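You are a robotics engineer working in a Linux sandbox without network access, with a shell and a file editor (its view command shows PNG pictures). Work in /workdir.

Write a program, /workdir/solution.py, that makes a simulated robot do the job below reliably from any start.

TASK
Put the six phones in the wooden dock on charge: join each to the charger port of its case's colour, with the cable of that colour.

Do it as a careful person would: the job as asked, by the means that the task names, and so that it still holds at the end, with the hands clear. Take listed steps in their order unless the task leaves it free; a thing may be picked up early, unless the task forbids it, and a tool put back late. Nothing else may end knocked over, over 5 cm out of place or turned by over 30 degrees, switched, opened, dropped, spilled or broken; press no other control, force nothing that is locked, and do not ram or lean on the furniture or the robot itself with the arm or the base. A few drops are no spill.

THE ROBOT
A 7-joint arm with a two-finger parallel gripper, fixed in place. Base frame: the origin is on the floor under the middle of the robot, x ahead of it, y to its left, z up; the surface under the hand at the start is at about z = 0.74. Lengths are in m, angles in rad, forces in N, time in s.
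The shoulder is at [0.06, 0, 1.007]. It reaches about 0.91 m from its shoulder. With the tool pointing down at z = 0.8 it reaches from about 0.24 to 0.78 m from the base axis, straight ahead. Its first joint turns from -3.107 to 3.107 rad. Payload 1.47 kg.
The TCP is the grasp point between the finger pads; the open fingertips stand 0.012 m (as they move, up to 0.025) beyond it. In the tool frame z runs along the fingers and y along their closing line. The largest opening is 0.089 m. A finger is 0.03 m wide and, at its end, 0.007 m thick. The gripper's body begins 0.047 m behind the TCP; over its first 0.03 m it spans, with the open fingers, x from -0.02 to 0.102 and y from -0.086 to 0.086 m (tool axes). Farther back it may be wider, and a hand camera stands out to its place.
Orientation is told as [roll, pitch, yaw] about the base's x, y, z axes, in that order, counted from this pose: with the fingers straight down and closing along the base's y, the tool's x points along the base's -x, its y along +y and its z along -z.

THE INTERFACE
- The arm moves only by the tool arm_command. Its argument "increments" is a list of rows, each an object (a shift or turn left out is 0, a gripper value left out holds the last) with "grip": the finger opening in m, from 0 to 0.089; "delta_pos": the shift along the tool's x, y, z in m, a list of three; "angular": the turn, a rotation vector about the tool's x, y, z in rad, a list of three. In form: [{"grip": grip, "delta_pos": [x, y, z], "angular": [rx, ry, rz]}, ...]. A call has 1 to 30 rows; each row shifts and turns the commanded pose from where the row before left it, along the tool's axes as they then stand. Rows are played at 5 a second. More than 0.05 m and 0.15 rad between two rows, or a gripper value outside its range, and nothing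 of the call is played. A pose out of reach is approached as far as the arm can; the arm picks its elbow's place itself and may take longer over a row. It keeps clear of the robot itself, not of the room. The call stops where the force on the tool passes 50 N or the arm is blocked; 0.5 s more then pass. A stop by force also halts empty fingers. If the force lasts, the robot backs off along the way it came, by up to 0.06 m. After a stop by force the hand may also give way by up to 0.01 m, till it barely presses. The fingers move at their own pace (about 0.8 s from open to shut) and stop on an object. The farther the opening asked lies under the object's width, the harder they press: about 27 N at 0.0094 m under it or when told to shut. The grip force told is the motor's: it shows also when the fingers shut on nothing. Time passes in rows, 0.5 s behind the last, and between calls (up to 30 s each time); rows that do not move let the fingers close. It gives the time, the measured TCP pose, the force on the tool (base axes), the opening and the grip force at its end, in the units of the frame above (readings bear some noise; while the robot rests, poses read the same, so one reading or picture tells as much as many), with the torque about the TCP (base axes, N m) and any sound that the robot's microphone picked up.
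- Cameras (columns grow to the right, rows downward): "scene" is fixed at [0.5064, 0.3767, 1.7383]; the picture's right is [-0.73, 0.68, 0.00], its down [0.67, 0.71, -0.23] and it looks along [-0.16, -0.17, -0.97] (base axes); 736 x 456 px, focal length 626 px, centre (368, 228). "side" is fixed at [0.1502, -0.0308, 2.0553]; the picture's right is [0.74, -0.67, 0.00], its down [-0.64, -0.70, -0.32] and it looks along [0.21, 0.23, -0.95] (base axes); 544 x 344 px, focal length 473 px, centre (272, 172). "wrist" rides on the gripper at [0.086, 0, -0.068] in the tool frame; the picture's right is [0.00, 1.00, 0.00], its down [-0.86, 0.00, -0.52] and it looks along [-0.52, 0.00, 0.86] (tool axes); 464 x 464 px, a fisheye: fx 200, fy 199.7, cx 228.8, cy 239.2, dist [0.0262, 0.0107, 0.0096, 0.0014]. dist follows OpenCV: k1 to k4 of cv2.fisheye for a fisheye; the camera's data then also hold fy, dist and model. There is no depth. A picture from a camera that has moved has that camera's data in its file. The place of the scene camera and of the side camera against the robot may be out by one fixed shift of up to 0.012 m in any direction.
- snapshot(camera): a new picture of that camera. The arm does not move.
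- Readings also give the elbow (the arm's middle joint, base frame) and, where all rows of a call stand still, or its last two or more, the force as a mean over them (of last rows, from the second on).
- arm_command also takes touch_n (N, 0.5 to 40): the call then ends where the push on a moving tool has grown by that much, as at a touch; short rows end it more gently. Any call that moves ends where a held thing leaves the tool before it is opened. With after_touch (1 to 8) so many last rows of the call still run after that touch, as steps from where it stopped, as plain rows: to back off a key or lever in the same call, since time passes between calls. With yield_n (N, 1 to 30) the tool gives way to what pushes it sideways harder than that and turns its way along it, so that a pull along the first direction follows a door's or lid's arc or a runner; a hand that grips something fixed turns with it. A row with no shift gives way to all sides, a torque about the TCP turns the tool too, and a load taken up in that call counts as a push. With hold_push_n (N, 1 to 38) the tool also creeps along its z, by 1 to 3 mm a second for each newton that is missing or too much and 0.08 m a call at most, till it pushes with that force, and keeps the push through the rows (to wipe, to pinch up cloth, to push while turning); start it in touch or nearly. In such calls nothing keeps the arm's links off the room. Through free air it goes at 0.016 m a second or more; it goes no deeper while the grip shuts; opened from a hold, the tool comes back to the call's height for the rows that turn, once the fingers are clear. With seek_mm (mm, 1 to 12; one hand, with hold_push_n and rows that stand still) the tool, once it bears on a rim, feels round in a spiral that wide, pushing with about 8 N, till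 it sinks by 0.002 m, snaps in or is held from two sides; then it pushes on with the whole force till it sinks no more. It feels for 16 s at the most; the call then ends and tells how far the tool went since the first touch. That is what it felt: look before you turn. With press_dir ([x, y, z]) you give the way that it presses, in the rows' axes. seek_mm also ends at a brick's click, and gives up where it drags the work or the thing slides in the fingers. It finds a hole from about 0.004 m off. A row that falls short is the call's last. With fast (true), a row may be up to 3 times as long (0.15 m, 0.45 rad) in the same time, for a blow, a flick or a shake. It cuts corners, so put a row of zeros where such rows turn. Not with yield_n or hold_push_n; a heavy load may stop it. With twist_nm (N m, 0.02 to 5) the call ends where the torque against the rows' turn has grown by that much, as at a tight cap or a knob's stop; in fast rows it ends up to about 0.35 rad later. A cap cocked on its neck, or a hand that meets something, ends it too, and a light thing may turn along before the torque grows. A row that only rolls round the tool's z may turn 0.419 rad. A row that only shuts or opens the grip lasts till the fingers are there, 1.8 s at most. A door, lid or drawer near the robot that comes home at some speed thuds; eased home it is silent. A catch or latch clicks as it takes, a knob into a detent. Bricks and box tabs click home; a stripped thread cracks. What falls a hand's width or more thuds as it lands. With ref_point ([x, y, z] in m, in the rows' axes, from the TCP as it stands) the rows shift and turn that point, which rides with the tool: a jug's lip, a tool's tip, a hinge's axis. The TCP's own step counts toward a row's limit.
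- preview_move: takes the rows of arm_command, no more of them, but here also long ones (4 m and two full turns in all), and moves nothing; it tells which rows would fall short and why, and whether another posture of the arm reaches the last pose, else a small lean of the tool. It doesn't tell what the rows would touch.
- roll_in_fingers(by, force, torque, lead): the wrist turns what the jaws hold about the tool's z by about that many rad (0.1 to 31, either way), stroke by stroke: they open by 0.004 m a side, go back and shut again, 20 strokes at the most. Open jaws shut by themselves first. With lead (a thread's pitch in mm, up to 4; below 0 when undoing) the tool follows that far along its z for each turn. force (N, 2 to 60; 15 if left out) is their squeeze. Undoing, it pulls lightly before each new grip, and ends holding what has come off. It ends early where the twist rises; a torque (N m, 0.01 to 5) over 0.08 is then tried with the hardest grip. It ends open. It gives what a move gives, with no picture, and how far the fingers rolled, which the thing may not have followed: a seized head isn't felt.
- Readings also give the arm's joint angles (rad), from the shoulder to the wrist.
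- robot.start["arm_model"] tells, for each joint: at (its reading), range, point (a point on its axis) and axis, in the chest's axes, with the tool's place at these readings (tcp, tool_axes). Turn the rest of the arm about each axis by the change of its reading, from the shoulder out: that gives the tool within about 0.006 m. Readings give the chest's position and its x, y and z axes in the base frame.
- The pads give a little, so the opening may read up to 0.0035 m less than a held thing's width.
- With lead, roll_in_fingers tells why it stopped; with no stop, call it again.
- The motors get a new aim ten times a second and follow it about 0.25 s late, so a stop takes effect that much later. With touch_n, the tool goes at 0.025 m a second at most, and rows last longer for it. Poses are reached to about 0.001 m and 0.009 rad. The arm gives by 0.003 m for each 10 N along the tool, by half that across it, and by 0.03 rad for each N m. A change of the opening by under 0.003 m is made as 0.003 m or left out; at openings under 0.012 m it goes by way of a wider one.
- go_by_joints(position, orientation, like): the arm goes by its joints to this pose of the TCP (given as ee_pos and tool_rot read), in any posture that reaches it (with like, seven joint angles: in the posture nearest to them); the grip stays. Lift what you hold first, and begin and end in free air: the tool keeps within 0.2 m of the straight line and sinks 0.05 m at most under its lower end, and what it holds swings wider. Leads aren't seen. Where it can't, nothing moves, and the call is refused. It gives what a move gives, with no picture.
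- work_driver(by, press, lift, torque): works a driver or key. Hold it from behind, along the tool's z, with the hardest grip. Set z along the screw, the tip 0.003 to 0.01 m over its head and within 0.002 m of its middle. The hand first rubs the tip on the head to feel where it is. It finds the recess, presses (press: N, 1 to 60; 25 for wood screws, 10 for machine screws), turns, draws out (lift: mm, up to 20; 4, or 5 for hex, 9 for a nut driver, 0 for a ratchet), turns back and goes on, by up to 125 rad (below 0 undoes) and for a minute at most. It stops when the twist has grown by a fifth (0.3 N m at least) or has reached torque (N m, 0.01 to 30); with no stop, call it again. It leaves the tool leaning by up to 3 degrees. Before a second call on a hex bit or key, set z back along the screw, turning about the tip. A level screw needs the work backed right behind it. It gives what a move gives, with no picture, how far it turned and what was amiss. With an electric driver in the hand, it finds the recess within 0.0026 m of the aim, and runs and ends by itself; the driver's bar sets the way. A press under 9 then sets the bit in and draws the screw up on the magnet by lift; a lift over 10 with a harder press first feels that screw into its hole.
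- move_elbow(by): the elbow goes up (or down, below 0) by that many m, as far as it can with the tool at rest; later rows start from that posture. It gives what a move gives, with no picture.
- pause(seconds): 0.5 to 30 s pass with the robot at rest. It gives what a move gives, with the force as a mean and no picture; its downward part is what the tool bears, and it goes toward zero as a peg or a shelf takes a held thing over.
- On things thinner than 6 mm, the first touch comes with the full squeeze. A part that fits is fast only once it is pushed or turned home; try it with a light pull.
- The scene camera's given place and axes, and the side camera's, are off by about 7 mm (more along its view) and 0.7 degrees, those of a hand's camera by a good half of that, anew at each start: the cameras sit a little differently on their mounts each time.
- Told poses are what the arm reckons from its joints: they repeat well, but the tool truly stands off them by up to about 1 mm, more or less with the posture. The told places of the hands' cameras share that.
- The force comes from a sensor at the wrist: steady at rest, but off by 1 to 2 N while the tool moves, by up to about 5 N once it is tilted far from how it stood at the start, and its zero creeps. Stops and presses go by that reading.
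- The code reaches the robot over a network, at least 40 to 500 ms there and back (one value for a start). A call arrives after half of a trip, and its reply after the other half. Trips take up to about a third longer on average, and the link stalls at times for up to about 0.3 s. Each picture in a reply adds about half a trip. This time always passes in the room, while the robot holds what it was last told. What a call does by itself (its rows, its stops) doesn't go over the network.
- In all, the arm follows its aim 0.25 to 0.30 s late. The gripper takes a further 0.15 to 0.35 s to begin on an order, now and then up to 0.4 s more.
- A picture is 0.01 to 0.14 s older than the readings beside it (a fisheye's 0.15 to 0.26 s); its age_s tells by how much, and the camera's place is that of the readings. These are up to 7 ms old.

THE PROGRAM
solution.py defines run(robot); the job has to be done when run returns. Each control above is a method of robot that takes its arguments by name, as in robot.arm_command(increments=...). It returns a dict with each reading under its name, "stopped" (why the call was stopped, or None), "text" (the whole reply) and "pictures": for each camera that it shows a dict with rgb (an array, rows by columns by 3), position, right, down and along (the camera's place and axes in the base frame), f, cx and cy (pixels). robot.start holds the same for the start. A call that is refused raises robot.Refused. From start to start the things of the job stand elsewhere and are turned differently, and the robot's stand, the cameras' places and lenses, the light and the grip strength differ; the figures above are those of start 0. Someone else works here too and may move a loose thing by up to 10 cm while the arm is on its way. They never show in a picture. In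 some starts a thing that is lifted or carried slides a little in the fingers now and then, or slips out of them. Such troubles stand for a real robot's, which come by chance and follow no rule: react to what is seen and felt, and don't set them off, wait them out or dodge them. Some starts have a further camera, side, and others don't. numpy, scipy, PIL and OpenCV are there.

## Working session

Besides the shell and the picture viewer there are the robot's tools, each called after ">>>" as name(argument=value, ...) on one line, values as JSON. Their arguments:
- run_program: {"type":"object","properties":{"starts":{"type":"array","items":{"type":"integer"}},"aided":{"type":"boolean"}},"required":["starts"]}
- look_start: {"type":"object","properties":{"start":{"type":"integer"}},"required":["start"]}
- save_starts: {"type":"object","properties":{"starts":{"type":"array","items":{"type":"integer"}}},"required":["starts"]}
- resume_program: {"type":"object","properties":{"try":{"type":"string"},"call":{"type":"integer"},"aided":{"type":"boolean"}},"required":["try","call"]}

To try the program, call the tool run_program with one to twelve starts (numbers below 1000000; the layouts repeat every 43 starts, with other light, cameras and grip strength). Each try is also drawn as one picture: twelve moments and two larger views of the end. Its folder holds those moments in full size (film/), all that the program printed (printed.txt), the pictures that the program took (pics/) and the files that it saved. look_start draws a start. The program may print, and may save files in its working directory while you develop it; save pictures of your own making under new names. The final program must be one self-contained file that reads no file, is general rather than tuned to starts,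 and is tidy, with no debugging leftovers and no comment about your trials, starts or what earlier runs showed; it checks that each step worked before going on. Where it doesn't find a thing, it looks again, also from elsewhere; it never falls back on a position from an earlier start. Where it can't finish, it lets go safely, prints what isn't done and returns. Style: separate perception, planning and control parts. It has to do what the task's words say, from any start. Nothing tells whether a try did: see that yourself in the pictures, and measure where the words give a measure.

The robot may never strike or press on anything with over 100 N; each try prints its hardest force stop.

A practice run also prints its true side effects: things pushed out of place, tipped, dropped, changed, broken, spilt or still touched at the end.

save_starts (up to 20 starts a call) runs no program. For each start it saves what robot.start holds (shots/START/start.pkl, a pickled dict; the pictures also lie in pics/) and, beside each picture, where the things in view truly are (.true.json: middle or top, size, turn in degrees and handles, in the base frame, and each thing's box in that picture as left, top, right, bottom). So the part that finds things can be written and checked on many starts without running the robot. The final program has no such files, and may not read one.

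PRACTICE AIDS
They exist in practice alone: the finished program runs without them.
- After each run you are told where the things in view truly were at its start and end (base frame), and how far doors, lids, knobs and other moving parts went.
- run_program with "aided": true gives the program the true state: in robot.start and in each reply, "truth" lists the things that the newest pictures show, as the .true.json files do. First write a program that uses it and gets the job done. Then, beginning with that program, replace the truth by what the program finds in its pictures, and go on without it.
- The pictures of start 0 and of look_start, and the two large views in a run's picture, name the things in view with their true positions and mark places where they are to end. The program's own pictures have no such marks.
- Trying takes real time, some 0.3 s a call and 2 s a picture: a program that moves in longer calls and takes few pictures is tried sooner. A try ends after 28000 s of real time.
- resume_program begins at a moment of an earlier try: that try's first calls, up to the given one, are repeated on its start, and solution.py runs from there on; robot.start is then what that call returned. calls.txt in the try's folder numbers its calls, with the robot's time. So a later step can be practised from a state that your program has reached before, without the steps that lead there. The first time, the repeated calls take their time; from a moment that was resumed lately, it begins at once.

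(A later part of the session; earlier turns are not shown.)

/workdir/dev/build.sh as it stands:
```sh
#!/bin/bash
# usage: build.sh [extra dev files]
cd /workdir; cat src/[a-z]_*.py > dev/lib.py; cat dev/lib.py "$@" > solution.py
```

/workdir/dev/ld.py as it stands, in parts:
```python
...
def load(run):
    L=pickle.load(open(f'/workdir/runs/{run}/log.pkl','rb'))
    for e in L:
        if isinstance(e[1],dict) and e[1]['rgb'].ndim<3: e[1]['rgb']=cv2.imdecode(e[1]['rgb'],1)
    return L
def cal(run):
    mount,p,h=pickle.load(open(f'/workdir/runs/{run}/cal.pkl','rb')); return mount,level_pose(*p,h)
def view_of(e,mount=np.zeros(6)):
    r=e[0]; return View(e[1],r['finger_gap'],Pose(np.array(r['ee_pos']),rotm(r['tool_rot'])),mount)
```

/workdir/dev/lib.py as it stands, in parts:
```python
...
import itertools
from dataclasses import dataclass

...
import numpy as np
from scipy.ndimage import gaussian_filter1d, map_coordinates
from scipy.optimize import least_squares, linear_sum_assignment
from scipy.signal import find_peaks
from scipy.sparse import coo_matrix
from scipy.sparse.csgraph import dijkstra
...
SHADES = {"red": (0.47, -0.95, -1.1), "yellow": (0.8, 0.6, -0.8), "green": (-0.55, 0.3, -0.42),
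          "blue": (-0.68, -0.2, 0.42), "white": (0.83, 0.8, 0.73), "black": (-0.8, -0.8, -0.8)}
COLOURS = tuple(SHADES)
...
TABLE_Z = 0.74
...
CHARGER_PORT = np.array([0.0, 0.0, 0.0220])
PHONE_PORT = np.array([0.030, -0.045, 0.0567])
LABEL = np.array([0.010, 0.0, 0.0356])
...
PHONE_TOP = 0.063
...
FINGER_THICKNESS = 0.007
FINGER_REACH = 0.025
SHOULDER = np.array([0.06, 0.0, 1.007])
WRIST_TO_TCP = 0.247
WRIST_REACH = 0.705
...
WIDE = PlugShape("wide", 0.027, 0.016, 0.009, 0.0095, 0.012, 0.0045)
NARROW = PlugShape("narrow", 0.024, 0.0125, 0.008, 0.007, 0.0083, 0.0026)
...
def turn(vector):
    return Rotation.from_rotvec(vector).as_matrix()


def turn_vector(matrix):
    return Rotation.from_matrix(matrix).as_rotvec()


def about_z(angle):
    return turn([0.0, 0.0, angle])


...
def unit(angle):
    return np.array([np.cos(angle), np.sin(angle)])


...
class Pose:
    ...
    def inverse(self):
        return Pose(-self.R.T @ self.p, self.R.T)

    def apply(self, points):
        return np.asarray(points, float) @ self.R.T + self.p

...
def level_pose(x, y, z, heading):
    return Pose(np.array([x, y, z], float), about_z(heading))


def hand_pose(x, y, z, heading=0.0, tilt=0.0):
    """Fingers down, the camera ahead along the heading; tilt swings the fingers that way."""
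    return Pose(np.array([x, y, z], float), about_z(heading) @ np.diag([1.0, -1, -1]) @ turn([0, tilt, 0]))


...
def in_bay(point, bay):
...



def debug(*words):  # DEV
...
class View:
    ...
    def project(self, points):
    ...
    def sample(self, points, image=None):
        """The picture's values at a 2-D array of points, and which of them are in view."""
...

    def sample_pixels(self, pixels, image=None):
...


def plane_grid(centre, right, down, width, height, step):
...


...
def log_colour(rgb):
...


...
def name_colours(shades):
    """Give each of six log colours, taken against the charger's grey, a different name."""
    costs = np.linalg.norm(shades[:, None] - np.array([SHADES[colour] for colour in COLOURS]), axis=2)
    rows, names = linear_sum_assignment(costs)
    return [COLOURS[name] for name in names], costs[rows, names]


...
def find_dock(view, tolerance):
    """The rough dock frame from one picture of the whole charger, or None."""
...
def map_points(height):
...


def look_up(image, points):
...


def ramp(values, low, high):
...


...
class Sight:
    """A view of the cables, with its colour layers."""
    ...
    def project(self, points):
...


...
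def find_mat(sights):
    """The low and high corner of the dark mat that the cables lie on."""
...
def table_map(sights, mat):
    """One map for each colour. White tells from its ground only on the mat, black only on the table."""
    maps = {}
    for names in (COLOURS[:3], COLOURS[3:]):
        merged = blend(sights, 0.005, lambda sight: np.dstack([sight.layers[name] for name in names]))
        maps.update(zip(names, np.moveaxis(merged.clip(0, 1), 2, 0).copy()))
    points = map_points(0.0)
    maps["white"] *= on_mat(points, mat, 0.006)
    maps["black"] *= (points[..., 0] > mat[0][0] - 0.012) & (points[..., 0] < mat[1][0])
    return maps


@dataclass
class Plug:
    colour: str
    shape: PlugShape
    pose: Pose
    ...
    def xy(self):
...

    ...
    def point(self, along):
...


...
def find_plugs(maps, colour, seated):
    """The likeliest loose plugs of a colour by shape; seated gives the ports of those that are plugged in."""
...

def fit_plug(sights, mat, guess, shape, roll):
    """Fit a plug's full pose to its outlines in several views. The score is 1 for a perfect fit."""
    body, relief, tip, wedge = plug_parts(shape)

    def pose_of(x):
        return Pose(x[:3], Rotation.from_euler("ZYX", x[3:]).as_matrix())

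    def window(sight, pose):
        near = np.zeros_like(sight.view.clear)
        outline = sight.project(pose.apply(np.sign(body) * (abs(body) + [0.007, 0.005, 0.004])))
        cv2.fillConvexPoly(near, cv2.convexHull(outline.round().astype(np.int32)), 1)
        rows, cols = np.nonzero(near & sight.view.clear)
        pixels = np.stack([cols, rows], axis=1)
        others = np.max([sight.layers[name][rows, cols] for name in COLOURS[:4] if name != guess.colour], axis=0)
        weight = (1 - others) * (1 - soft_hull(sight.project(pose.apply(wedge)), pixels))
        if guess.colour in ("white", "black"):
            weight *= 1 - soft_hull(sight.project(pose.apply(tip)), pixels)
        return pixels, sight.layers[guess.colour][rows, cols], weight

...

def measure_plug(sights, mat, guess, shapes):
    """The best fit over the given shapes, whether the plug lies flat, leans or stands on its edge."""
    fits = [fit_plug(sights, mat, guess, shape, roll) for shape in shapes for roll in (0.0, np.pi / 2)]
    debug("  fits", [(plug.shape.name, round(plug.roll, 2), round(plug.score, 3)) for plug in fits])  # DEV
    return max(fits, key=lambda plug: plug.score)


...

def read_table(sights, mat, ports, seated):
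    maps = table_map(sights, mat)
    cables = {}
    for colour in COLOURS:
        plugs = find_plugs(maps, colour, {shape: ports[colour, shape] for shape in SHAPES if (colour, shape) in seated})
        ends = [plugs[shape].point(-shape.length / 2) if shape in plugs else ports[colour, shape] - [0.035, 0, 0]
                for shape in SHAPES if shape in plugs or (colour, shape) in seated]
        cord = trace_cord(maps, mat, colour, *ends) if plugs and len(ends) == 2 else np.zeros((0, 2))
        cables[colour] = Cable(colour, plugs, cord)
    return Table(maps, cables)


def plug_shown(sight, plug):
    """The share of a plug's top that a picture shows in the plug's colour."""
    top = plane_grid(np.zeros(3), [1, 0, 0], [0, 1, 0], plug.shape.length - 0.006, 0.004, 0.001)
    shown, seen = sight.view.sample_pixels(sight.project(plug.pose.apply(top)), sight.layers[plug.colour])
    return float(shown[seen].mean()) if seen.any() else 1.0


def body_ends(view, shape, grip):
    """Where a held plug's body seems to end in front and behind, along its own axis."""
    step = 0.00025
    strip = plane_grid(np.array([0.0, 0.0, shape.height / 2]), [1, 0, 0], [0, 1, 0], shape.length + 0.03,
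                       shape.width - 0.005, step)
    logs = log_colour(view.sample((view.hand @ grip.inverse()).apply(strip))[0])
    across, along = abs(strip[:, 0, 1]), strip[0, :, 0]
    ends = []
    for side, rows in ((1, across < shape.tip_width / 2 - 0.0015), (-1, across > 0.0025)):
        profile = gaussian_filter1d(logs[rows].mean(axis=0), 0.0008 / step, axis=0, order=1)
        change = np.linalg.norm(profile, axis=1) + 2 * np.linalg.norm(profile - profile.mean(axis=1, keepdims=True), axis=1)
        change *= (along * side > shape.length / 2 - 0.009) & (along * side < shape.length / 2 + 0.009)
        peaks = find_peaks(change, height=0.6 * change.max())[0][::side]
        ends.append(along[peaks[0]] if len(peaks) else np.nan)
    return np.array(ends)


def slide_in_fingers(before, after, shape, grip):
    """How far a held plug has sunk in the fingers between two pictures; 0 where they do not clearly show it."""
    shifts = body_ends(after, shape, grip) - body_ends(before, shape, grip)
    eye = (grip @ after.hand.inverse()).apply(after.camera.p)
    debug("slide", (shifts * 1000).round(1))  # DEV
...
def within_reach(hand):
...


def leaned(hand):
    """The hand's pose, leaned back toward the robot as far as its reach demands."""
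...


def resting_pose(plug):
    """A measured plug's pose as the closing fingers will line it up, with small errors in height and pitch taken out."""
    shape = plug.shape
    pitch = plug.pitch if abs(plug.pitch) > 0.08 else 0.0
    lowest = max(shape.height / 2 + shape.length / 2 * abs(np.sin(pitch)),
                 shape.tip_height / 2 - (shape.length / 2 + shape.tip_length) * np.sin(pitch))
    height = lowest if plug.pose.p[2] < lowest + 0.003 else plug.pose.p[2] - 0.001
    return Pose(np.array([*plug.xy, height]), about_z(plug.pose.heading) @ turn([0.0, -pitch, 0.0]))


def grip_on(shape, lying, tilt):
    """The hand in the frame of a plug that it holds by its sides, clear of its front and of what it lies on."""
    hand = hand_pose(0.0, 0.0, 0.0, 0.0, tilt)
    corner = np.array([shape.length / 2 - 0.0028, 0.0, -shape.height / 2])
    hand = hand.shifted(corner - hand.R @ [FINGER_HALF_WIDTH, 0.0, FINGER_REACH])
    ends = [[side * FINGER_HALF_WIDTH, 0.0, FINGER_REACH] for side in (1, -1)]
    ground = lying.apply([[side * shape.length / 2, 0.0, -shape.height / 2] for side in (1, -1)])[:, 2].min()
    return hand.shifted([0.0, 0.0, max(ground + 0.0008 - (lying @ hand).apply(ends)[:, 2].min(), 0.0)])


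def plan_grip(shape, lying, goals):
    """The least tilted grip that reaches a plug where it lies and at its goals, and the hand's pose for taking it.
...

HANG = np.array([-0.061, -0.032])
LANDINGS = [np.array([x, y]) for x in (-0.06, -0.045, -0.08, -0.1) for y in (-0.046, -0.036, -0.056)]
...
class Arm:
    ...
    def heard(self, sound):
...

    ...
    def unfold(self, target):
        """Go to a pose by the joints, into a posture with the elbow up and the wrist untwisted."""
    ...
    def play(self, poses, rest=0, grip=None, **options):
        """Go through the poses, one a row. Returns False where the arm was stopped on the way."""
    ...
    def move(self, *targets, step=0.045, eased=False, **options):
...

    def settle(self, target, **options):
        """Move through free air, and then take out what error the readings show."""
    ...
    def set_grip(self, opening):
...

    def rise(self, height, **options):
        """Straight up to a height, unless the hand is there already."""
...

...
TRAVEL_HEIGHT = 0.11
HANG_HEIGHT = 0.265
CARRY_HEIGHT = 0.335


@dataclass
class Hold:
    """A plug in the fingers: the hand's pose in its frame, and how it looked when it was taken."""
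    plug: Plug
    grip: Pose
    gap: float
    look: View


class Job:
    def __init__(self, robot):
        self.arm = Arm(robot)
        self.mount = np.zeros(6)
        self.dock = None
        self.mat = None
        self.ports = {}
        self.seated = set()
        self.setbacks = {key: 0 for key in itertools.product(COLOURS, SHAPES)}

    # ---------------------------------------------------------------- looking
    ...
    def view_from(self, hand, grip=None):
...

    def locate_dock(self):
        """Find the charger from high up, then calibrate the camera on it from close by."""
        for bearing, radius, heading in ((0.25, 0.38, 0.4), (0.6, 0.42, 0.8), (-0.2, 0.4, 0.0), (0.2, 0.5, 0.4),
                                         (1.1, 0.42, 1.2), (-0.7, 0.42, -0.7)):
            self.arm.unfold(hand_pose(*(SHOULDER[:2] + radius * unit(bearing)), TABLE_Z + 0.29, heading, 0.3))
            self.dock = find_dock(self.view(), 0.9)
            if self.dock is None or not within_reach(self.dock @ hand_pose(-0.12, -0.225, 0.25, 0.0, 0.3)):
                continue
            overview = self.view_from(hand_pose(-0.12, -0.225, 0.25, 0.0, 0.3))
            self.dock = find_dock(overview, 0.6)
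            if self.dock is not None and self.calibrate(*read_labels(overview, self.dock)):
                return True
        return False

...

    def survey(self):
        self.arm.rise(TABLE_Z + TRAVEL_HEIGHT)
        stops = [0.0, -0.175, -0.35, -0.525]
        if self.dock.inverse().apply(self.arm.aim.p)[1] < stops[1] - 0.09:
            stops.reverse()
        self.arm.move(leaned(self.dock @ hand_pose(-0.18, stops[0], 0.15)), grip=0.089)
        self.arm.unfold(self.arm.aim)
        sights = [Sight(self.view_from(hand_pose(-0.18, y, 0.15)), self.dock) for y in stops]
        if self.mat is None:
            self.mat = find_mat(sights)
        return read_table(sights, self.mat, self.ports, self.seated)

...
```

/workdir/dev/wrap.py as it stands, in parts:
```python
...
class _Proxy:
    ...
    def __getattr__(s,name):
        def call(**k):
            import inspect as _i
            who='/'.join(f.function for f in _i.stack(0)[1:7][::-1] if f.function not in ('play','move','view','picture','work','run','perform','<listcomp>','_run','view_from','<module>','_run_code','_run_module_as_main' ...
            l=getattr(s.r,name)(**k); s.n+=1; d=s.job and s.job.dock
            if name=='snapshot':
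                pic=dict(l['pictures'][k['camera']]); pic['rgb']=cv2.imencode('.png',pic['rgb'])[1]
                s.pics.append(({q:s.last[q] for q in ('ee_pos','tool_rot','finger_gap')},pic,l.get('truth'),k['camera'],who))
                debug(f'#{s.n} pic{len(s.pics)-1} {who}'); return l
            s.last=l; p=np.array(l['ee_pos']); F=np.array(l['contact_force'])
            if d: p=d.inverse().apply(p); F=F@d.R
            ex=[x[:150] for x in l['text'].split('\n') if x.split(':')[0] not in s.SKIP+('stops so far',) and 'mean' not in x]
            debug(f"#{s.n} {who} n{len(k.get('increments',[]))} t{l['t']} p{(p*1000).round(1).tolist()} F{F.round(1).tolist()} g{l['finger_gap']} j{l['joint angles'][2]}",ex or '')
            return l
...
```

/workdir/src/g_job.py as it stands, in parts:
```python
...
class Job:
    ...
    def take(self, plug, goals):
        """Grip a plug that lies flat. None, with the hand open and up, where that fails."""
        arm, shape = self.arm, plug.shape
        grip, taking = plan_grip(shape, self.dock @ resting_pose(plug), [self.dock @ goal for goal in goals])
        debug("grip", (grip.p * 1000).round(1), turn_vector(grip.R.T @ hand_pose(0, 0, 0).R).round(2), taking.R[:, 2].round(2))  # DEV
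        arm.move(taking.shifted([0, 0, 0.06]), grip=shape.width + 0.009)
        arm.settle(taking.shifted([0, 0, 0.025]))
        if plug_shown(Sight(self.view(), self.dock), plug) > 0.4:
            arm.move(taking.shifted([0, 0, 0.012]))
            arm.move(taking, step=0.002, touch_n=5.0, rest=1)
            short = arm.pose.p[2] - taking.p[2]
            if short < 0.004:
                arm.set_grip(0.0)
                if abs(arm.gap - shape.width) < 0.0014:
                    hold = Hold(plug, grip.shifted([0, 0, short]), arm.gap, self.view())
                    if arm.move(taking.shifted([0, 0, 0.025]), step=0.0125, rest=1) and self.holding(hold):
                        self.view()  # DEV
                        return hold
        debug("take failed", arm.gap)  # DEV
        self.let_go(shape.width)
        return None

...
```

View /workdir/tmp/m.png

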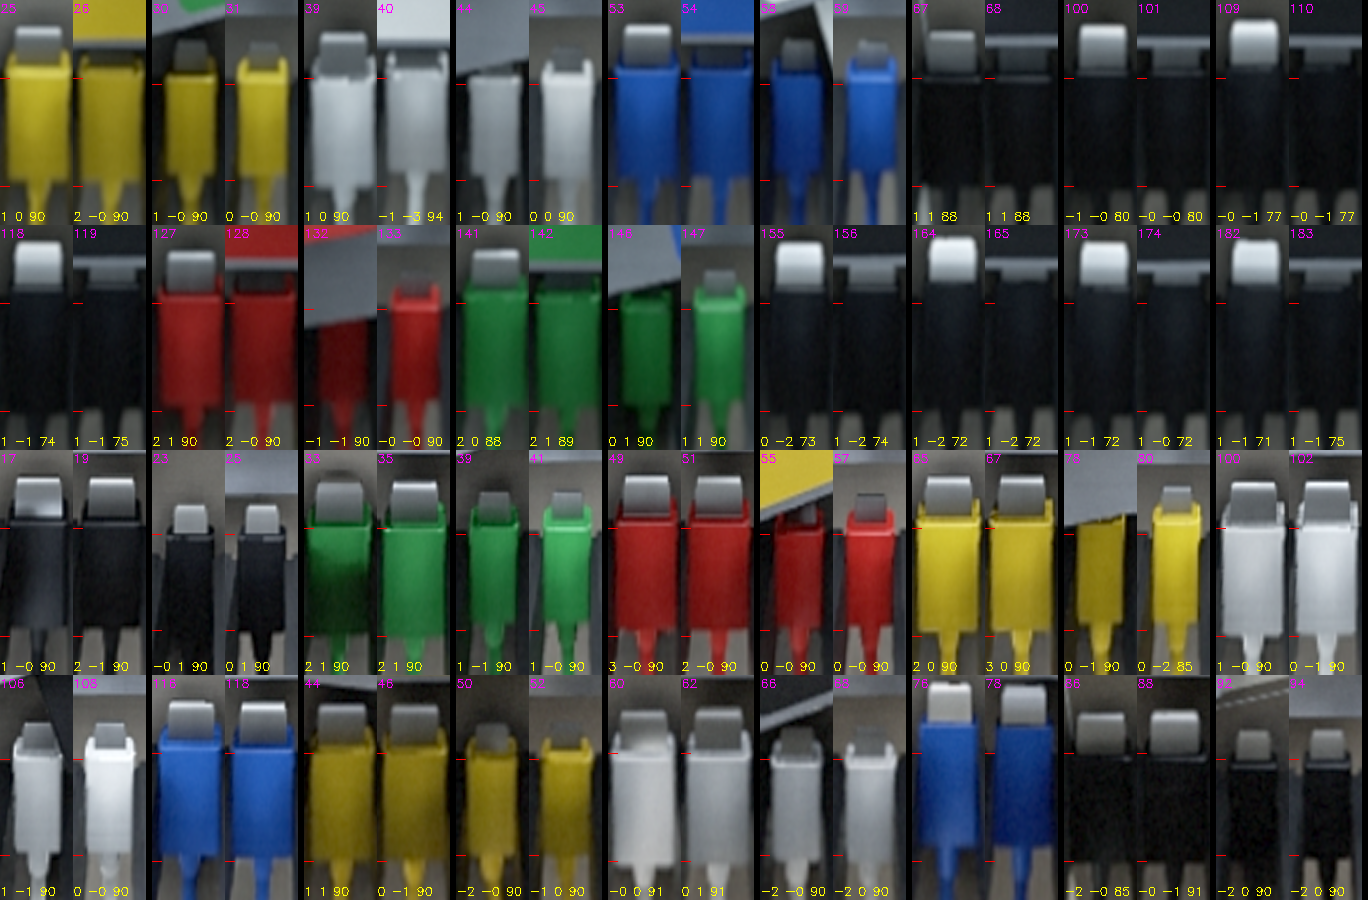

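```bash
cd /workdir; python3 - <<'EOF'
import re
def sub(path,old,new,count=1):
    s=open(path).read(); assert old in s,(path,old[:50]); open(path,'w').write(s.replace(old,new,count))
sub('src/c_dock.py','''    costs = np.linalg.norm(shades[:, None]''','''    shades = shades - np.minimum(shades.max(axis=1, keepdims=True) - SHADES["black"][0], 0.0)
    costs = np.linalg.norm(shades[:, None]''')
sub('src/a_head.py','from scipy.ndimage import gaussian_filter1d, map_coordinates','from scipy.ndimage import map_coordinates')
sub('src/a_head.py','from scipy.signal import find_peaks\n','')
s=open('src/d_cables.py').read()
s=s[:s.index('def plug_shown')]+'''def plug_shown(sight, plug):
    """The share of a plug's top that a picture shows in the plug's colour; 1 where the dock hides it."""
    top = plug.pose.apply(plane_grid(np.zeros(3), [1, 0, 0], [0, 1, 0], plug.shape.length - 0.006, 0.004, 0.001))
    shown, seen = sight.view.sample_pixels(sight.project(top), sight.layers[plug.colour])
    rays = sight.eye - top
    for front, height in ((-0.004, LABEL[2]), (PHONE_PORT[0] - 0.02, PHONE_TOP)):
        seen &= top[..., 0] + rays[..., 0] * (height - top[..., 2]) / rays[..., 2] < front
    return float(shown[seen].mean()) if seen.mean() > 0.3 else 1.0


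def drawn_out(view, seat, colour, shape):
    """How far a plug stands back from its seat, from its rear edge; None where no plug shows in line with it."""
    step = 0.0005
    strip = plane_grid(np.array([-0.03, 0.0, shape.height / 2 - 0.001]), [1, 0, 0], [0, 1, 0], 0.1, shape.width + 0.012, step)
    rgb, seen = view.sample(seat.apply(strip))
    likeness = log_colour(rgb) @ (SHADES[colour] / np.linalg.norm(SHADES[colour]))
    along, across = strip[0, :, 0], abs(strip[:, 0, 1])
    body = likeness[(across > 0.003) & (across < shape.width / 2 - 0.001)].mean(axis=0)
    beside = likeness[across > shape.width / 2 + 0.003].mean(axis=0)
    shifts = np.arange(-0.003, 0.055, step)
    contrasts = []
    for shift in shifts:
        ahead = along + shape.length / 2 + shift
        edge = body[(ahead > 0) & (ahead < 0.005)].mean() - body[(ahead < 0) & (ahead > -0.005)].mean()
        contrasts.append(edge + (body - beside)[(ahead > 0) & (ahead < shape.length - 0.006)].mean())
    debug("seat", colour, shape.name, round(shifts[np.argmax(contrasts)] * 1000, 1), round(max(contrasts), 2), seen.mean().round(2))  # DEV
    return float(shifts[np.argmax(contrasts)]) if max(contrasts) > 0.5 else None
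'''
s=s.replace('''    """One map for each colour. White tells from its ground only on the mat, black only on the table."""''','''    """One map of the table for each colour. White tells from its ground only on the mat."""''')
s=s.replace('''    maps["black"] *= (points[..., 0] > mat[0][0] - 0.012) & (points[..., 0] < mat[1][0])
    return maps
''','''    maps["black"] *= (points[..., 0] > mat[0][0] - 0.012) & (points[..., 0] < mat[1][0])
    return {colour: image * (points[..., 0] > mat[0][0] - 0.018) for colour, image in maps.items()}


def near(maps, place, radius):
    inside = np.linalg.norm(map_points(0.0)[..., :2] - place, axis=2) < radius
    return {colour: image * inside for colour, image in maps.items()}
''')
s=s.replace('def fit_plug(sights, mat, guess','def fit_plug(sights, guess').replace('def measure_plug(sights, mat, guess','def measure_plug(sights, guess').replace('fit_plug(sights, mat, guess','fit_plug(sights, guess')
s=s.replace('''        near = np.zeros_like(sight.view.clear)''','''        around = np.zeros_like(sight.view.clear)''').replace('cv2.fillConvexPoly(near,','cv2.fillConvexPoly(around,').replace('np.nonzero(near &','np.nonzero(around &')
open('src/d_cables.py','w').write(s)

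s=open('src/e_plan.py').read()
s=s.replace("pitch = plug.pitch if abs(plug.pitch) > 0.08 else 0.0","pitch = 0.0 if -0.1 < plug.pitch < 0.17 else plug.pitch")
s=s[:s.index('HANG = np.array')]+'''SPREAD = np.array([0.0, 0.044])


def patch(pose, along, across, step=0.001):
    """The points of a rectangle, given by its limits in a pose's frame."""
    grid = np.meshgrid(np.arange(*along, step), np.arange(*across, step), [0.0])
    return pose.apply(np.stack(grid, axis=-1).reshape(-1, 3))


def finger_prints(plug, clearance=0.004):
    """The two patches of table that the fingers come down on."""
    shape = plug.shape
    pose = level_pose(*plug.pose.p, plug.pose.heading)
    along = (shape.length / 2 - 0.033, shape.length / 2 - 0.002)
    inner, outer = shape.width / 2 + 0.002, shape.width / 2 + clearance + FINGER_THICKNESS + 0.001
    return np.vstack([patch(pose, along, (inner, outer)), patch(pose, along, (-outer, -inner))])


def covered_area(image, points):
    return float(look_up(image, points).sum())


def hindrance(table, plug, other):
    """The cost of lifting a cable by this plug while the cable of another colour lies where it does."""
    own, others, shape = table.maps[plug.colour], table.maps[other], plug.shape
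    body = patch(plug.pose, (-shape.length / 2 - 0.015, shape.length / 2), (-shape.width / 2, shape.width / 2))
    cord = table.cables[plug.colour].cord
    on_top = np.maximum(look_up(others, cord) - look_up(own, cord), 0).sum() if len(cord) else 0.0
    return (3.0 * ramp(covered_area(others, finger_prints(plug)), 8, 60)
            + 3.0 * ramp(covered_area(others, body), 15, 50) + 1.3 * ramp(on_top, 0.2, 1.2))


def in_loop(points, ports, colour):
    """Which of the points lie under the loop that a cable makes once it is plugged in."""
    left, right = ports[colour, WIDE][1] + 0.008, ports[colour, NARROW][1] - 0.014
    return (points[:, 0] > -0.145) & (points[:, 1] < left) & (points[:, 1] > right)


def loop_hindrance(cable, handle, ports, other):
    """The cost of lifting a cable by a plug once the cable of another colour is plugged in."""
    trailing = [plug.pose.p for plug in cable.plugs.values() if plug is not handle]
    return (3.0 * ramp(in_loop(finger_prints(handle), ports, other).mean(), 0.0, 0.15)
            + 0.5 * in_loop(np.reshape(trailing, (-1, 3)), ports, other).sum())


def landing_cost(table, ports, colour, other):
    """The cost of laying a narrow plug beside its cable's charger port while another cable lies where it does."""
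    pose = level_pose(*(ports[colour, WIDE][:2] - SPREAD), 0.0, 0.0)
    inner = covered_area(table.maps[other], patch(pose, (-0.06, -0.005), (-0.018, 0.022)))
    outer = covered_area(table.maps[other], patch(pose, (-0.075, -0.005), (-0.026, 0.03)))
    return 2.0 * ramp(inner, 5, 60) + 0.8 * ramp(outer, 5, 200)


@dataclass
class Record:
    """What has been done with one cable: its plugs that are in, and what went wrong since it was last laid out."""
    seated: set = field(default_factory=set)
    faults: Counter = field(default_factory=Counter)
    moves: int = 0


@dataclass
class Step:
    kind: str
    colour: str
    shape: PlugShape
    place: np.ndarray = None


def choose_step(table, ports, records):
    """Finish a cable that is half in; else begin on a loose one; else lay out anew one that is stuck half in."""
    half_in = {colour: next(shape for shape in SHAPES if shape not in record.seated)
               for colour, record in records.items() if len(record.seated) == 1}
    for colour, shape in half_in.items():
        if shape in table.cables[colour].plugs and records[colour].faults[shape] < (2 if shape is NARROW else 5):
            return Step("join", colour, shape)
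    redos = [Step("redo", colour, WIDE) for colour, shape in half_in.items()
             if shape is NARROW and records[colour].moves < 6]
    return step_for_loose(table, ports, records) or next(iter(redos), None)


def choose_handle(cable, record):
    """The plug to lift a loose cable by: the wide one, unless that keeps failing."""
    plugs = [plug for plug in cable.plugs.values() if record.faults[plug.shape] < 4 and record.moves < 10]
    return min(plugs, key=lambda plug: record.faults[plug.shape] + 1.5 * (plug.shape is NARROW), default=None)


def step_for_loose(table, ports, records):
    """The first step of the cheapest way to plug in all loose cables, parking some out of the way first."""
    unplugged = [colour for colour in COLOURS if not records[colour].seated]
    handles = {colour: choose_handle(table.cables[colour], records[colour]) for colour in unplugged}
    loose = frozenset(colour for colour in unplugged if handles[colour])
    stuck = frozenset(unplugged) - loose
    pairs = [(a, b) for a in loose for b in unplugged if a != b]
    hinder = {(a, b): hindrance(table, handles[a], b) for a, b in pairs}
    looped = {(a, b): loop_hindrance(table.cables[a], handles[a], ports, b) for a, b in pairs}
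    crowd = {(a, b): landing_cost(table, ports, a, b) for a, b in pairs}

    @functools.lru_cache(maxsize=None)
    def cheapest(lying, parked):
        options = [] if lying or parked else [(0.0, None)]
        for colour in sorted(lying | parked):
            others, record, lift = lying - {colour}, records[colour], 0.0
            if colour in lying:
                lift = (sum(hinder[colour, other] for other in others | stuck)
                        + sum(looped[colour, other] for other in loose - lying - parked)
                        + 0.3 * (sum(record.faults.values()) + (handles[colour].shape is NARROW)) * len(others))
                parking = 1.0 + 1.5 * record.moves + 0.01 * len(others)
                options.append((lift + parking + cheapest(others, parked | {colour})[0], ("park", colour)))
            if colour in parked or handles[colour].shape is WIDE:
                landing = sum(crowd[colour, other] for other in others | stuck)
                options.append((lift + landing + cheapest(others, parked - {colour})[0], ("join", colour)))
        return min(options, key=lambda option: option[0])

    cost, first = cheapest(loose, frozenset())
    debug("plan", round(cost, 2), first)  # DEV
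    if first is None:
        return None
    kind, colour = first
    handle = handles[colour]
    return Step(kind, colour, handle.shape, parking_place(table, ports, handle) if kind == "park" else None)


def parking_place(table, ports, handle):
    """A place for the plug that a cable is lifted by, such that its wide plug lies clear of all loops to come."""
    rest = [colour for colour in COLOURS if colour != handle.colour]
    others = np.max([table.maps[colour] for colour in rest], axis=0)
    wides = [table.cables[colour].plugs[WIDE] for colour in rest if WIDE in table.cables[colour].plugs]

    def cost(place):
        pose = level_pose(*place, 0.0, 0.0)
        wide = patch(pose, (-0.03, 0.028), (-0.025, 0.025), 0.002)
        whole = patch(pose, (-0.14, 0.025), (-0.058, 0.014), 0.002)
        buried = [abs(other.xy - place + [0.055, 0.022]) < [0.11, 0.06] for other in wides]
        return (sum(3.0 * ramp(in_loop(wide, ports, colour).mean(), 0.0, 0.1) for colour in rest)
                + 3.0 * ramp(4 * covered_area(others, wide), 5, 150) + 1.5 * ramp(4 * covered_area(others, whole), 10, 400)
                + 3.0 * sum(np.all(inside) for inside in buried)
                + np.linalg.norm(place - handle.xy) + 2.0 * abs(place[0] + 0.14))

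    places = [np.array([x, y]) for x in (-0.12, -0.15, -0.175) for y in np.arange(-0.5, 0.041, 0.01)]
    debug("parking", min(map(cost, places)))  # DEV
    return min(places, key=cost) - SPREAD * (handle.shape is NARROW)
'''
open('src/e_plan.py','w').write(s)
sub('src/a_head.py','from dataclasses import dataclass','from collections import Counter\nfrom dataclasses import dataclass, field')
sub('src/d_cables.py','''def read_table(sights, mat, ports, seated):
    maps = table_map(sights, mat)
    cables = {}
    for colour in COLOURS:
        plugs = find_plugs(maps, colour, {shape: ports[colour, shape] for shape in SHAPES if (colour, shape) in seated})
        ends = [plugs[shape].point(-shape.length / 2) if shape in plugs else ports[colour, shape] - [0.035, 0, 0]
                for shape in SHAPES if shape in plugs or (colour, shape) in seated]
''','''def read_table(sights, mat, seated):
    """The table in a survey's pictures; seated gives, for each colour, the ports of the plugs that are in."""
    maps = table_map(sights, mat)
    cables = {}
    for colour in COLOURS:
        plugs = find_plugs(maps, colour, seated[colour])
        ends = ([plug.point(-plug.shape.length / 2) for plug in plugs.values()]
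                + [port - [0.035, 0, 0] for port in seated[colour].values()])
''')

s=open('src/g_job.py').read()
head=s[:s.index('    def survey(self):')]
head=head.replace('''CARRY_HEIGHT = 0.335
''','''CARRY_HEIGHT = 0.335
HANG_AHEAD = np.array([0.042, -0.004])
PROBES = [(0.0, z) for z in (0.0, 0.0018, 0.0036, -0.0018, 0.0054, 0.0072, -0.0036)] + [(0.0015, 0.0), (-0.0015, 0.0)]
PUSH_STAGE = 0.0025
PUSH_LIMIT = 26.0
RIM_FORCE = 11.0
SIDE_GIVE = 0.0002
''').replace('''    """A plug in the fingers: the hand's pose in its frame, and how it looked when it was taken."""''','''    """A plug in the fingers: the hand's pose in its frame, and the opening that it was taken with."""''').replace("    look: View\n","")
head=head.replace('''        self.seated = set()
        self.setbacks = {key: 0 for key in itertools.product(COLOURS, SHAPES)}
''','''        self.records = {colour: Record() for colour in COLOURS}
''').replace("find_dock(overview, 0.6)","find_dock(overview, 0.7)")
s=head+'''    def ports_in_use(self, colour):
        return {shape: self.ports[colour, shape] for shape in self.records[colour].seated}

    def survey(self):
        self.arm.rise(TABLE_Z + TRAVEL_HEIGHT)
        stops = [0.0, -0.175, -0.35, -0.525]
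        if self.dock.inverse().apply(self.arm.aim.p)[1] < stops[1] - 0.09:
            stops.reverse()
        self.arm.move(leaned(self.dock @ hand_pose(-0.18, stops[0], 0.15)), grip=0.089)
        self.arm.unfold(self.arm.aim)
        sights = [Sight(self.view_from(hand_pose(-0.18, y, 0.15)), self.dock) for y in stops]
        if self.mat is None:
            self.mat = find_mat(sights)
        return read_table(sights, self.mat, {colour: self.ports_in_use(colour) for colour in COLOURS})

    def inspect(self, colour, shape, places):
        """Measure a plug in two close views of each place where it may lie. None unless it is found lying flat."""
        seated = self.ports_in_use(colour)
        for place in places:
            self.arm.rise(TABLE_Z + TRAVEL_HEIGHT - 0.025)
            sights = [Sight(self.view_from(hand_pose(min(place[0], -0.045) - 0.075, place[1] + side, 0.085), grip=0.026), self.dock)
                      for side in (0.05, -0.05)]
            found = find_plugs(near(table_map(sights, self.mat), place, 0.075), colour, seated)
            guess = min(found.values(), key=lambda plug: np.linalg.norm(plug.xy - place), default=None)
            if guess is None:
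                debug("no plug")  # DEV
                continue
            plug = measure_plug(sights, guess, [kind for kind in SHAPES if kind not in seated])
            debug("plug", colour, plug.shape.name, (plug.pose.p * 1000).round(1), "h %.0f p %.0f r %.0f" % tuple(np.degrees([plug.pose.heading, plug.pitch, plug.roll])), round(plug.score, 2))  # DEV
            if plug.shape is shape:
                return Plug(colour, shape, resting_pose(plug)) if plug.score > 0.7 and abs(plug.roll) < 0.7 else None
        return None

    # ---------------------------------------------------------------- handling plugs

    def seat_of(self, colour, shape):
        return level_pose(*self.ports[colour, shape] - [shape.length / 2, 0.0, 0.0], 0.0)

    def shifted(self, hand, x=0.0, y=0.0, z=0.0):
        """A pose of the hand, shifted along the dock's axes."""
        return hand.shifted(self.dock.R @ [x, y, z])

    def holding(self, hold):
        return abs(self.arm.gap - hold.gap) < 0.002

    def take(self, plug, goals):
        """Grip a plug by its sides. None, with the hand open and up, where that fails."""
        arm, shape = self.arm, plug.shape
        grip, taking = plan_grip(shape, self.dock @ plug.pose, [self.dock @ goal for goal in goals])
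        debug("grip", (grip.p * 1000).round(1), turn_vector(grip.R.T @ hand_pose(0, 0, 0).R).round(2), taking.R[:, 2].round(2))  # DEV
        arm.rise(taking.p[2] + 0.075)
        arm.move(taking.shifted([0, 0, 0.075]), grip=shape.width + 0.009)
        arm.settle(taking.shifted([0, 0, 0.06]))
        if plug_shown(Sight(self.view(), self.dock), plug) > 0.4:
            arm.move(taking.shifted([0, 0, 0.03]))
            arm.move(taking.shifted([0, 0, 0.008]), step=0.005, touch_n=5.0)
            arm.move(taking, step=0.002, touch_n=5.0, rest=1)
            short = arm.pose.p[2] - taking.p[2]
            if short < 0.0025:
                arm.set_grip(0.0)
                debug("grip force", arm.reading["gripper_force"])  # DEV
                if not arm.reading["stopped"] and abs(arm.gap - shape.width) < 0.0014:
                    return Hold(plug, grip.shifted([0, 0, short]), arm.gap)
        debug("take failed", arm.gap)  # DEV
        self.let_go(shape.width)
        return None

    def let_go(self, width):
        self.arm.set_grip(max(width, min(self.arm.gap, width + 0.005)) + 0.008)
        self.arm.rise(self.arm.aim.p[2] + 0.02, step=0.01)
        self.arm.rise(TABLE_Z + TRAVEL_HEIGHT)

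    def hand_at(self, hold, x, y, z, heading=0.0):
        """The hand's pose that puts a held plug at a place, pitched up where the reach demands it."""
        for raised in np.arange(0.0, 0.9, 0.03):
            hand = self.dock @ Pose(np.array([x, y, z]), about_z(heading) @ turn([0.0, -raised, 0.0])) @ hold.grip
            if within_reach(hand):
                return hand
        return leaned(self.dock @ level_pose(x, y, z, heading) @ hold.grip)

    def carry(self, hold, place):
        """Lift a cable clear by a plug, and lower it so that the other plug comes to lie beside place."""
        arm, plug = self.arm, hold.plug
        heading = plug.pose.heading
        over = np.clip(plug.xy + 0.04 * unit(heading), [-0.2, -np.inf], [-0.07, np.inf])
        above = place + HANG_AHEAD
        return (arm.move(self.shifted(arm.aim, x=-0.006, z=0.025), step=0.0125)
                and arm.move(self.hand_at(hold, *over, CARRY_HEIGHT, heading), eased=True, step=0.04)
                and arm.move(self.hand_at(hold, min(above[0], -0.07), above[1], CARRY_HEIGHT), eased=True, step=0.03)
                and arm.move(self.hand_at(hold, *above, HANG_HEIGHT), eased=True, step=0.02, rest=5)
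                and arm.move(self.hand_at(hold, *above, HANG_HEIGHT - 0.035), step=0.008)
                and arm.move(self.hand_at(hold, place[0] - 0.028, place[1], 0.07), step=0.016)
                and self.holding(hold))

    def bring_round(self, hold, place):
        """Bring the plug of a cable whose other end is in to a place, over whatever is plugged in."""
        arm, plug = self.arm, hold.plug
        height = PHONE_PORT[2] + (0.0 if abs(plug.xy[1] - place[1]) < 0.03 else 0.025)
        return (arm.move(self.shifted(arm.aim, x=-0.006, z=0.025), step=0.0125)
                and arm.move(self.hand_at(hold, min(plug.xy[0], -0.035), plug.xy[1], height, plug.pose.heading),
                             self.hand_at(hold, place[0] - 0.05, place[1], height), step=0.02)
                and self.holding(hold))

    def lay_down(self, hold, place):
        """Set a held plug on the table and let go of it."""
        height = hold.plug.shape.height / 2
        self.arm.move(self.hand_at(hold, *place, height + 0.03), step=0.016)
        self.arm.move(self.hand_at(hold, *place, height + 0.0005), step=0.003, touch_n=4.0)
        self.let_go(hold.plug.shape.width)

    def give_up(self, hold):
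        """Lay a plug down in front of the charger if it is still held, and free the hand."""
        if self.holding(hold):
            here = (self.dock.inverse() @ self.arm.pose @ hold.grip.inverse()).p
            place = [min(here[0] - 0.015, -0.04), here[1]]
            self.arm.move(self.hand_at(hold, *place, here[2]), step=0.008)
            self.lay_down(hold, place)
        else:
            self.let_go(hold.plug.shape.width)

    # ---------------------------------------------------------------- pushing plugs home

    def press(self, travel, probing):
        """Push toward the dock in stages, giving way to side forces, and take the load off again.

        Returns "home" at a snap, else "inside" where the hand got on under load, else "stopped" or "free".
        """
        arm, inward = self.arm, self.dock.R[:, 0]
        at_rest, push, gained, outcome = arm.force, 0.0, 0.0, "free"
        for _ in range(round(travel / PUSH_STAGE)):
            before, loaded = arm.pose.p, push > 2.5
            side = arm.force - at_rest + push * inward
            moved = arm.move(arm.aim.shifted(PUSH_STAGE * inward + SIDE_GIVE * side * loaded), step=0.0015, rest=2)
            push = (at_rest - arm.force) @ inward
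            gained += loaded * (arm.pose.p - before) @ inward
            if push > 2.5:
                outcome = "inside" if gained > 0.0012 else "stopped"
            if arm.heard("snap"):
                outcome = "home"
            if outcome == "home" or not moved or push > (RIM_FORCE if probing and outcome == "stopped" else PUSH_LIMIT):
                break
        debug("press", outcome, round(push, 1), round(gained * 1000, 1))  # DEV
        arm.move(arm.pose, step=0.004, rest=1)
        return outcome

    def insert(self, hold):
        """Push a held plug into its port, trying higher and lower where it meets the rim."""
        arm, shape = self.arm, hold.plug.shape
        mouth = self.shifted(self.dock @ self.seat_of(hold.plug.colour, shape) @ hold.grip, x=-shape.tip_length)
        run_up = 0.024 if shape is NARROW else 0.014
        if not (arm.move(self.shifted(mouth, x=-run_up), step=0.02) and arm.settle(self.shifted(mouth, x=-0.004), step=0.004)):
            return "free"
        for y, z in PROBES:
            if y or z:
                arm.move(self.shifted(arm.aim, x=-0.005), step=0.003)
                arm.settle(self.shifted(mouth, x=-0.004, y=y, z=z), step=0.004)
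            outcome = self.press(shape.tip_length + 0.019, probing=True) if self.holding(hold) else "free"
            if outcome != "stopped":
                break
        return outcome

    def behind(self, colour, shape):
        """The hand's pose with the front of its fingers on the rear of a seated plug."""
        seat = self.dock @ self.seat_of(colour, shape)
        return self.shifted(seat @ plan_grip(shape, seat, [seat])[0], x=FINGER_SETBACK - shape.length, z=0.0015)

    def shove(self, colour, shape, back):
        """With the fingers round its cord, push a plug that sticks in its port from behind. True once it is home."""
        arm, goal = self.arm, self.behind(colour, shape)
        arm.settle(self.shifted(goal, x=-back), step=0.008)
        arm.set_grip(0.008)
        arm.play([], rest=2)
        outcome = self.press(back + 0.015, probing=False)
        depth = (arm.pose.p - goal.p) @ self.dock.R[:, 0]
        debug("shove", outcome, round(depth * 1000, 1))  # DEV
        arm.move(self.shifted(arm.aim, x=-0.004), step=0.004)
        self.let_go(0.01)
        return outcome == "home" or (outcome != "free" and -0.002 < depth < 0.003)

    def plug_in(self, hold):
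        """Push a held plug home and let go of it; one that finds no way in is laid down for another try."""
        colour, shape = hold.plug.colour, hold.plug.shape
        outcome = self.insert(hold)
        if outcome == "home":
            self.let_go(shape.width)
        elif outcome == "inside":
            self.arm.set_grip(shape.width + 0.008)
            outcome = "home" if self.shove(colour, shape, shape.tip_length + 0.004) else outcome
        else:
            self.give_up(hold)
        if outcome == "home":
            self.records[colour].seated.add(shape)
        return outcome == "home"

    # ---------------------------------------------------------------- the steps

    def move_cable(self, hold, place):
        """Bring a held plug close to a place, with the rest of its cable laid out where that is loose."""
        record = self.records[hold.plug.colour]
        if record.seated:
            arrived = self.bring_round(hold, place)
        else:
            record.moves += 1
            record.faults.clear()
            arrived = self.carry(hold, place)
        if not arrived:
            self.give_up(hold)
        return arrived

    def park(self, colour, shape, places, goal):
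        plug = self.inspect(colour, shape, places)
        hold = plug and self.take(plug, [])
        if not (hold and self.move_cable(hold, goal)):
            return False
        self.lay_down(hold, goal)
        return True

    def join(self, colour, shape, places):
        seat = self.seat_of(colour, shape)
        plug = self.inspect(colour, shape, places)
        hold = plug and self.take(plug, [seat])
        return hold and self.move_cable(hold, seat.p[:2]) and self.plug_in(hold)

    def redo(self, colour):
        """Pull a wide plug out, lay its cable out anew and plug it in again."""
        seat = self.seat_of(colour, WIDE)
        hold = self.take(Plug(colour, WIDE, seat), [seat])
        if not hold:
            self.records[colour].moves += 1
            return False
        self.arm.move(self.shifted(self.arm.aim, x=-0.024), step=0.003)
        self.records[colour].seated.clear()
        return self.move_cable(hold, seat.p[:2]) and self.plug_in(hold)

    def perform(self, step, table):
        colour, shape, record = step.colour, step.shape, self.records[step.colour]
        plugs = sorted(table.cables[colour].plugs.values(), key=lambda plug: plug.shape is not shape)
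        places = [plug.xy for plug in plugs]
        if step.kind == "park":
            done = self.park(colour, shape, places, step.place)
        else:
            done = self.join(colour, shape, places) if step.kind == "join" else self.redo(colour)
            if done and NARROW not in record.seated:
                shape = NARROW
                done = self.join(colour, shape, [self.seat_of(colour, WIDE).p[:2] - SPREAD - [0.015, 0.0]])
        if not done:
            record.faults[shape] += 1

    def check_seats(self):
        """Look at every plug that is in, and push on those in doubt. False if one has come out."""
        doubts = []
        self.arm.rise(TABLE_Z + TRAVEL_HEIGHT)
        for colour in sorted(COLOURS, key=lambda colour: self.ports[colour, WIDE][1]):
            view = self.view_from(hand_pose(-0.11, self.ports[colour, WIDE][1] - 0.022, 0.11), grip=0.026)
            for shape in self.records[colour].seated:
                out = drawn_out(view, self.dock @ self.seat_of(colour, shape), colour, shape)
                if out is None or out > 0.003:
                    doubts.append((colour, shape, max(out or 0.0, shape.tip_length) + 0.005))
        all_in = True
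        for colour, shape, back in doubts:
            start = self.shifted(self.behind(colour, shape), x=-back)
            self.arm.move(leaned(start.shifted([0.0, 0.0, TABLE_Z + TRAVEL_HEIGHT - start.p[2]])), grip=0.024)
            self.arm.move(start, step=0.005, touch_n=4.0)
            if not self.shove(colour, shape, back):
                self.records[colour].seated.discard(shape)
                all_in = False
        return all_in

    # ---------------------------------------------------------------- the whole job

    def missing(self):
        return [f"{colour} {shape.name}" for colour in COLOURS for shape in SHAPES if shape not in self.records[colour].seated]

    def work(self):
        """Do the job. Returns what is not done, or None."""
        if not self.locate_dock():
            return "the charger was not found"
        for _ in range(40):
            table = self.survey() if self.missing() else None
            step = table and choose_step(table, self.ports, self.records)
            if step:
                debug("STEP", step.kind, step.colour, step.shape.name, step.place, {c: {s.name: p.xy.round(3).tolist() for s, p in k.plugs.items()} for c, k in table.cables.items() if c == step.colour})  # DEV
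                self.perform(step, table)
            elif self.check_seats():
                break
        return "these plugs are not in: " + ", ".join(self.missing()) if self.missing() else None


def run(robot):
    job = Job(robot)
    trouble = job.work()
    job.arm.rise(TABLE_Z + 0.2)
    print(f"Not done: {trouble}." if trouble else "All six phones are on charge.")
'''
open('src/g_job.py','w').write(s)
sub('src/a_head.py','FINGER_REACH = 0.025\n','FINGER_REACH = 0.025\nFINGER_SETBACK = 0.0028\n')
sub('src/e_plan.py','shape.length / 2 - 0.0028','shape.length / 2 - FINGER_SETBACK')
EOF
sed -i "s/+('stops so far',)/+('stops so far',)/" dev/wrap.py; bash dev/build.sh dev/wrap.py; python3 -m pyflakes solution.py 2>&1 | head; python3 -c "import ast;ast.parse(open('solution.py').read())"
cat > dev/t10.py <<'EOF'
from ld import *
import lib,time
lib.debug.file=sys.stdout
run=sys.argv[1]; L=load(run); mount,dock=cal(run)
idx=[i for i,e in enumerate(L) if e[4].endswith('survey')][:4]
S=[Sight(view_of(L[i],mount),dock) for i in idx]; mat=find_mat(S)
ports={}
for b,c in enumerate(COLOURS): ports[c,WIDE]=in_bay(CHARGER_PORT,b); ports[c,NARROW]=in_bay(PHONE_PORT,b)
t=time.time(); T=read_table(S,mat,{c:{} for c in COLOURS}); print(time.time()-t)
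print(choose_step(T,ports,{c:Record() for c in COLOURS}),time.time()-t)
EOF
cd dev; python3 t10.py 015_start3;  python3 t10.py 015_start5
```

```text
python3.13: No module named pyflakes
1.0435984134674072
plan 3.1 ('park', 'black')
parking 0.17250487793271102
Step(kind='park', colour='black', shape=PlugShape(name='wide', length=0.027, width=0.016, height=0.009, tip_length=0.0095, tip_width=0.012, tip_height=0.0045), place=array([-0.175, -0.1  ])) 1.189680814743042
1.0243067741394043
plan 2.32 ('join', 'black')
Step(kind='join', colour='black', shape=PlugShape(name='wide', length=0.027, width=0.016, height=0.009, tip_length=0.0095, tip_width=0.012, tip_height=0.0045), place=None) 1.0536129474639893
```

```bash
cd /workdir; python3 - <<'EOF'
def sub(path,old,new,count=1):
    s=open(path).read(); assert old in s,(path,old[:50]); open(path,'w').write(s.replace(old,new,count))
sub('src/g_job.py','''        arm.settle(taking.shifted([0, 0, 0.06]))
''','''        arm.move(taking.shifted([0, 0, 0.06]), rest=2)
''')
sub('src/g_job.py','''            arm.move(taking.shifted([0, 0, 0.03]))
''','''            arm.settle(taking.shifted([0, 0, 0.03]))
''')
sub('src/g_job.py','''        for y, z in PROBES:
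''','''        self.view()  # DEV
        for y, z in PROBES:
''')
EOF
bash dev/build.sh dev/wrap.py
```

```text
(no output)
```

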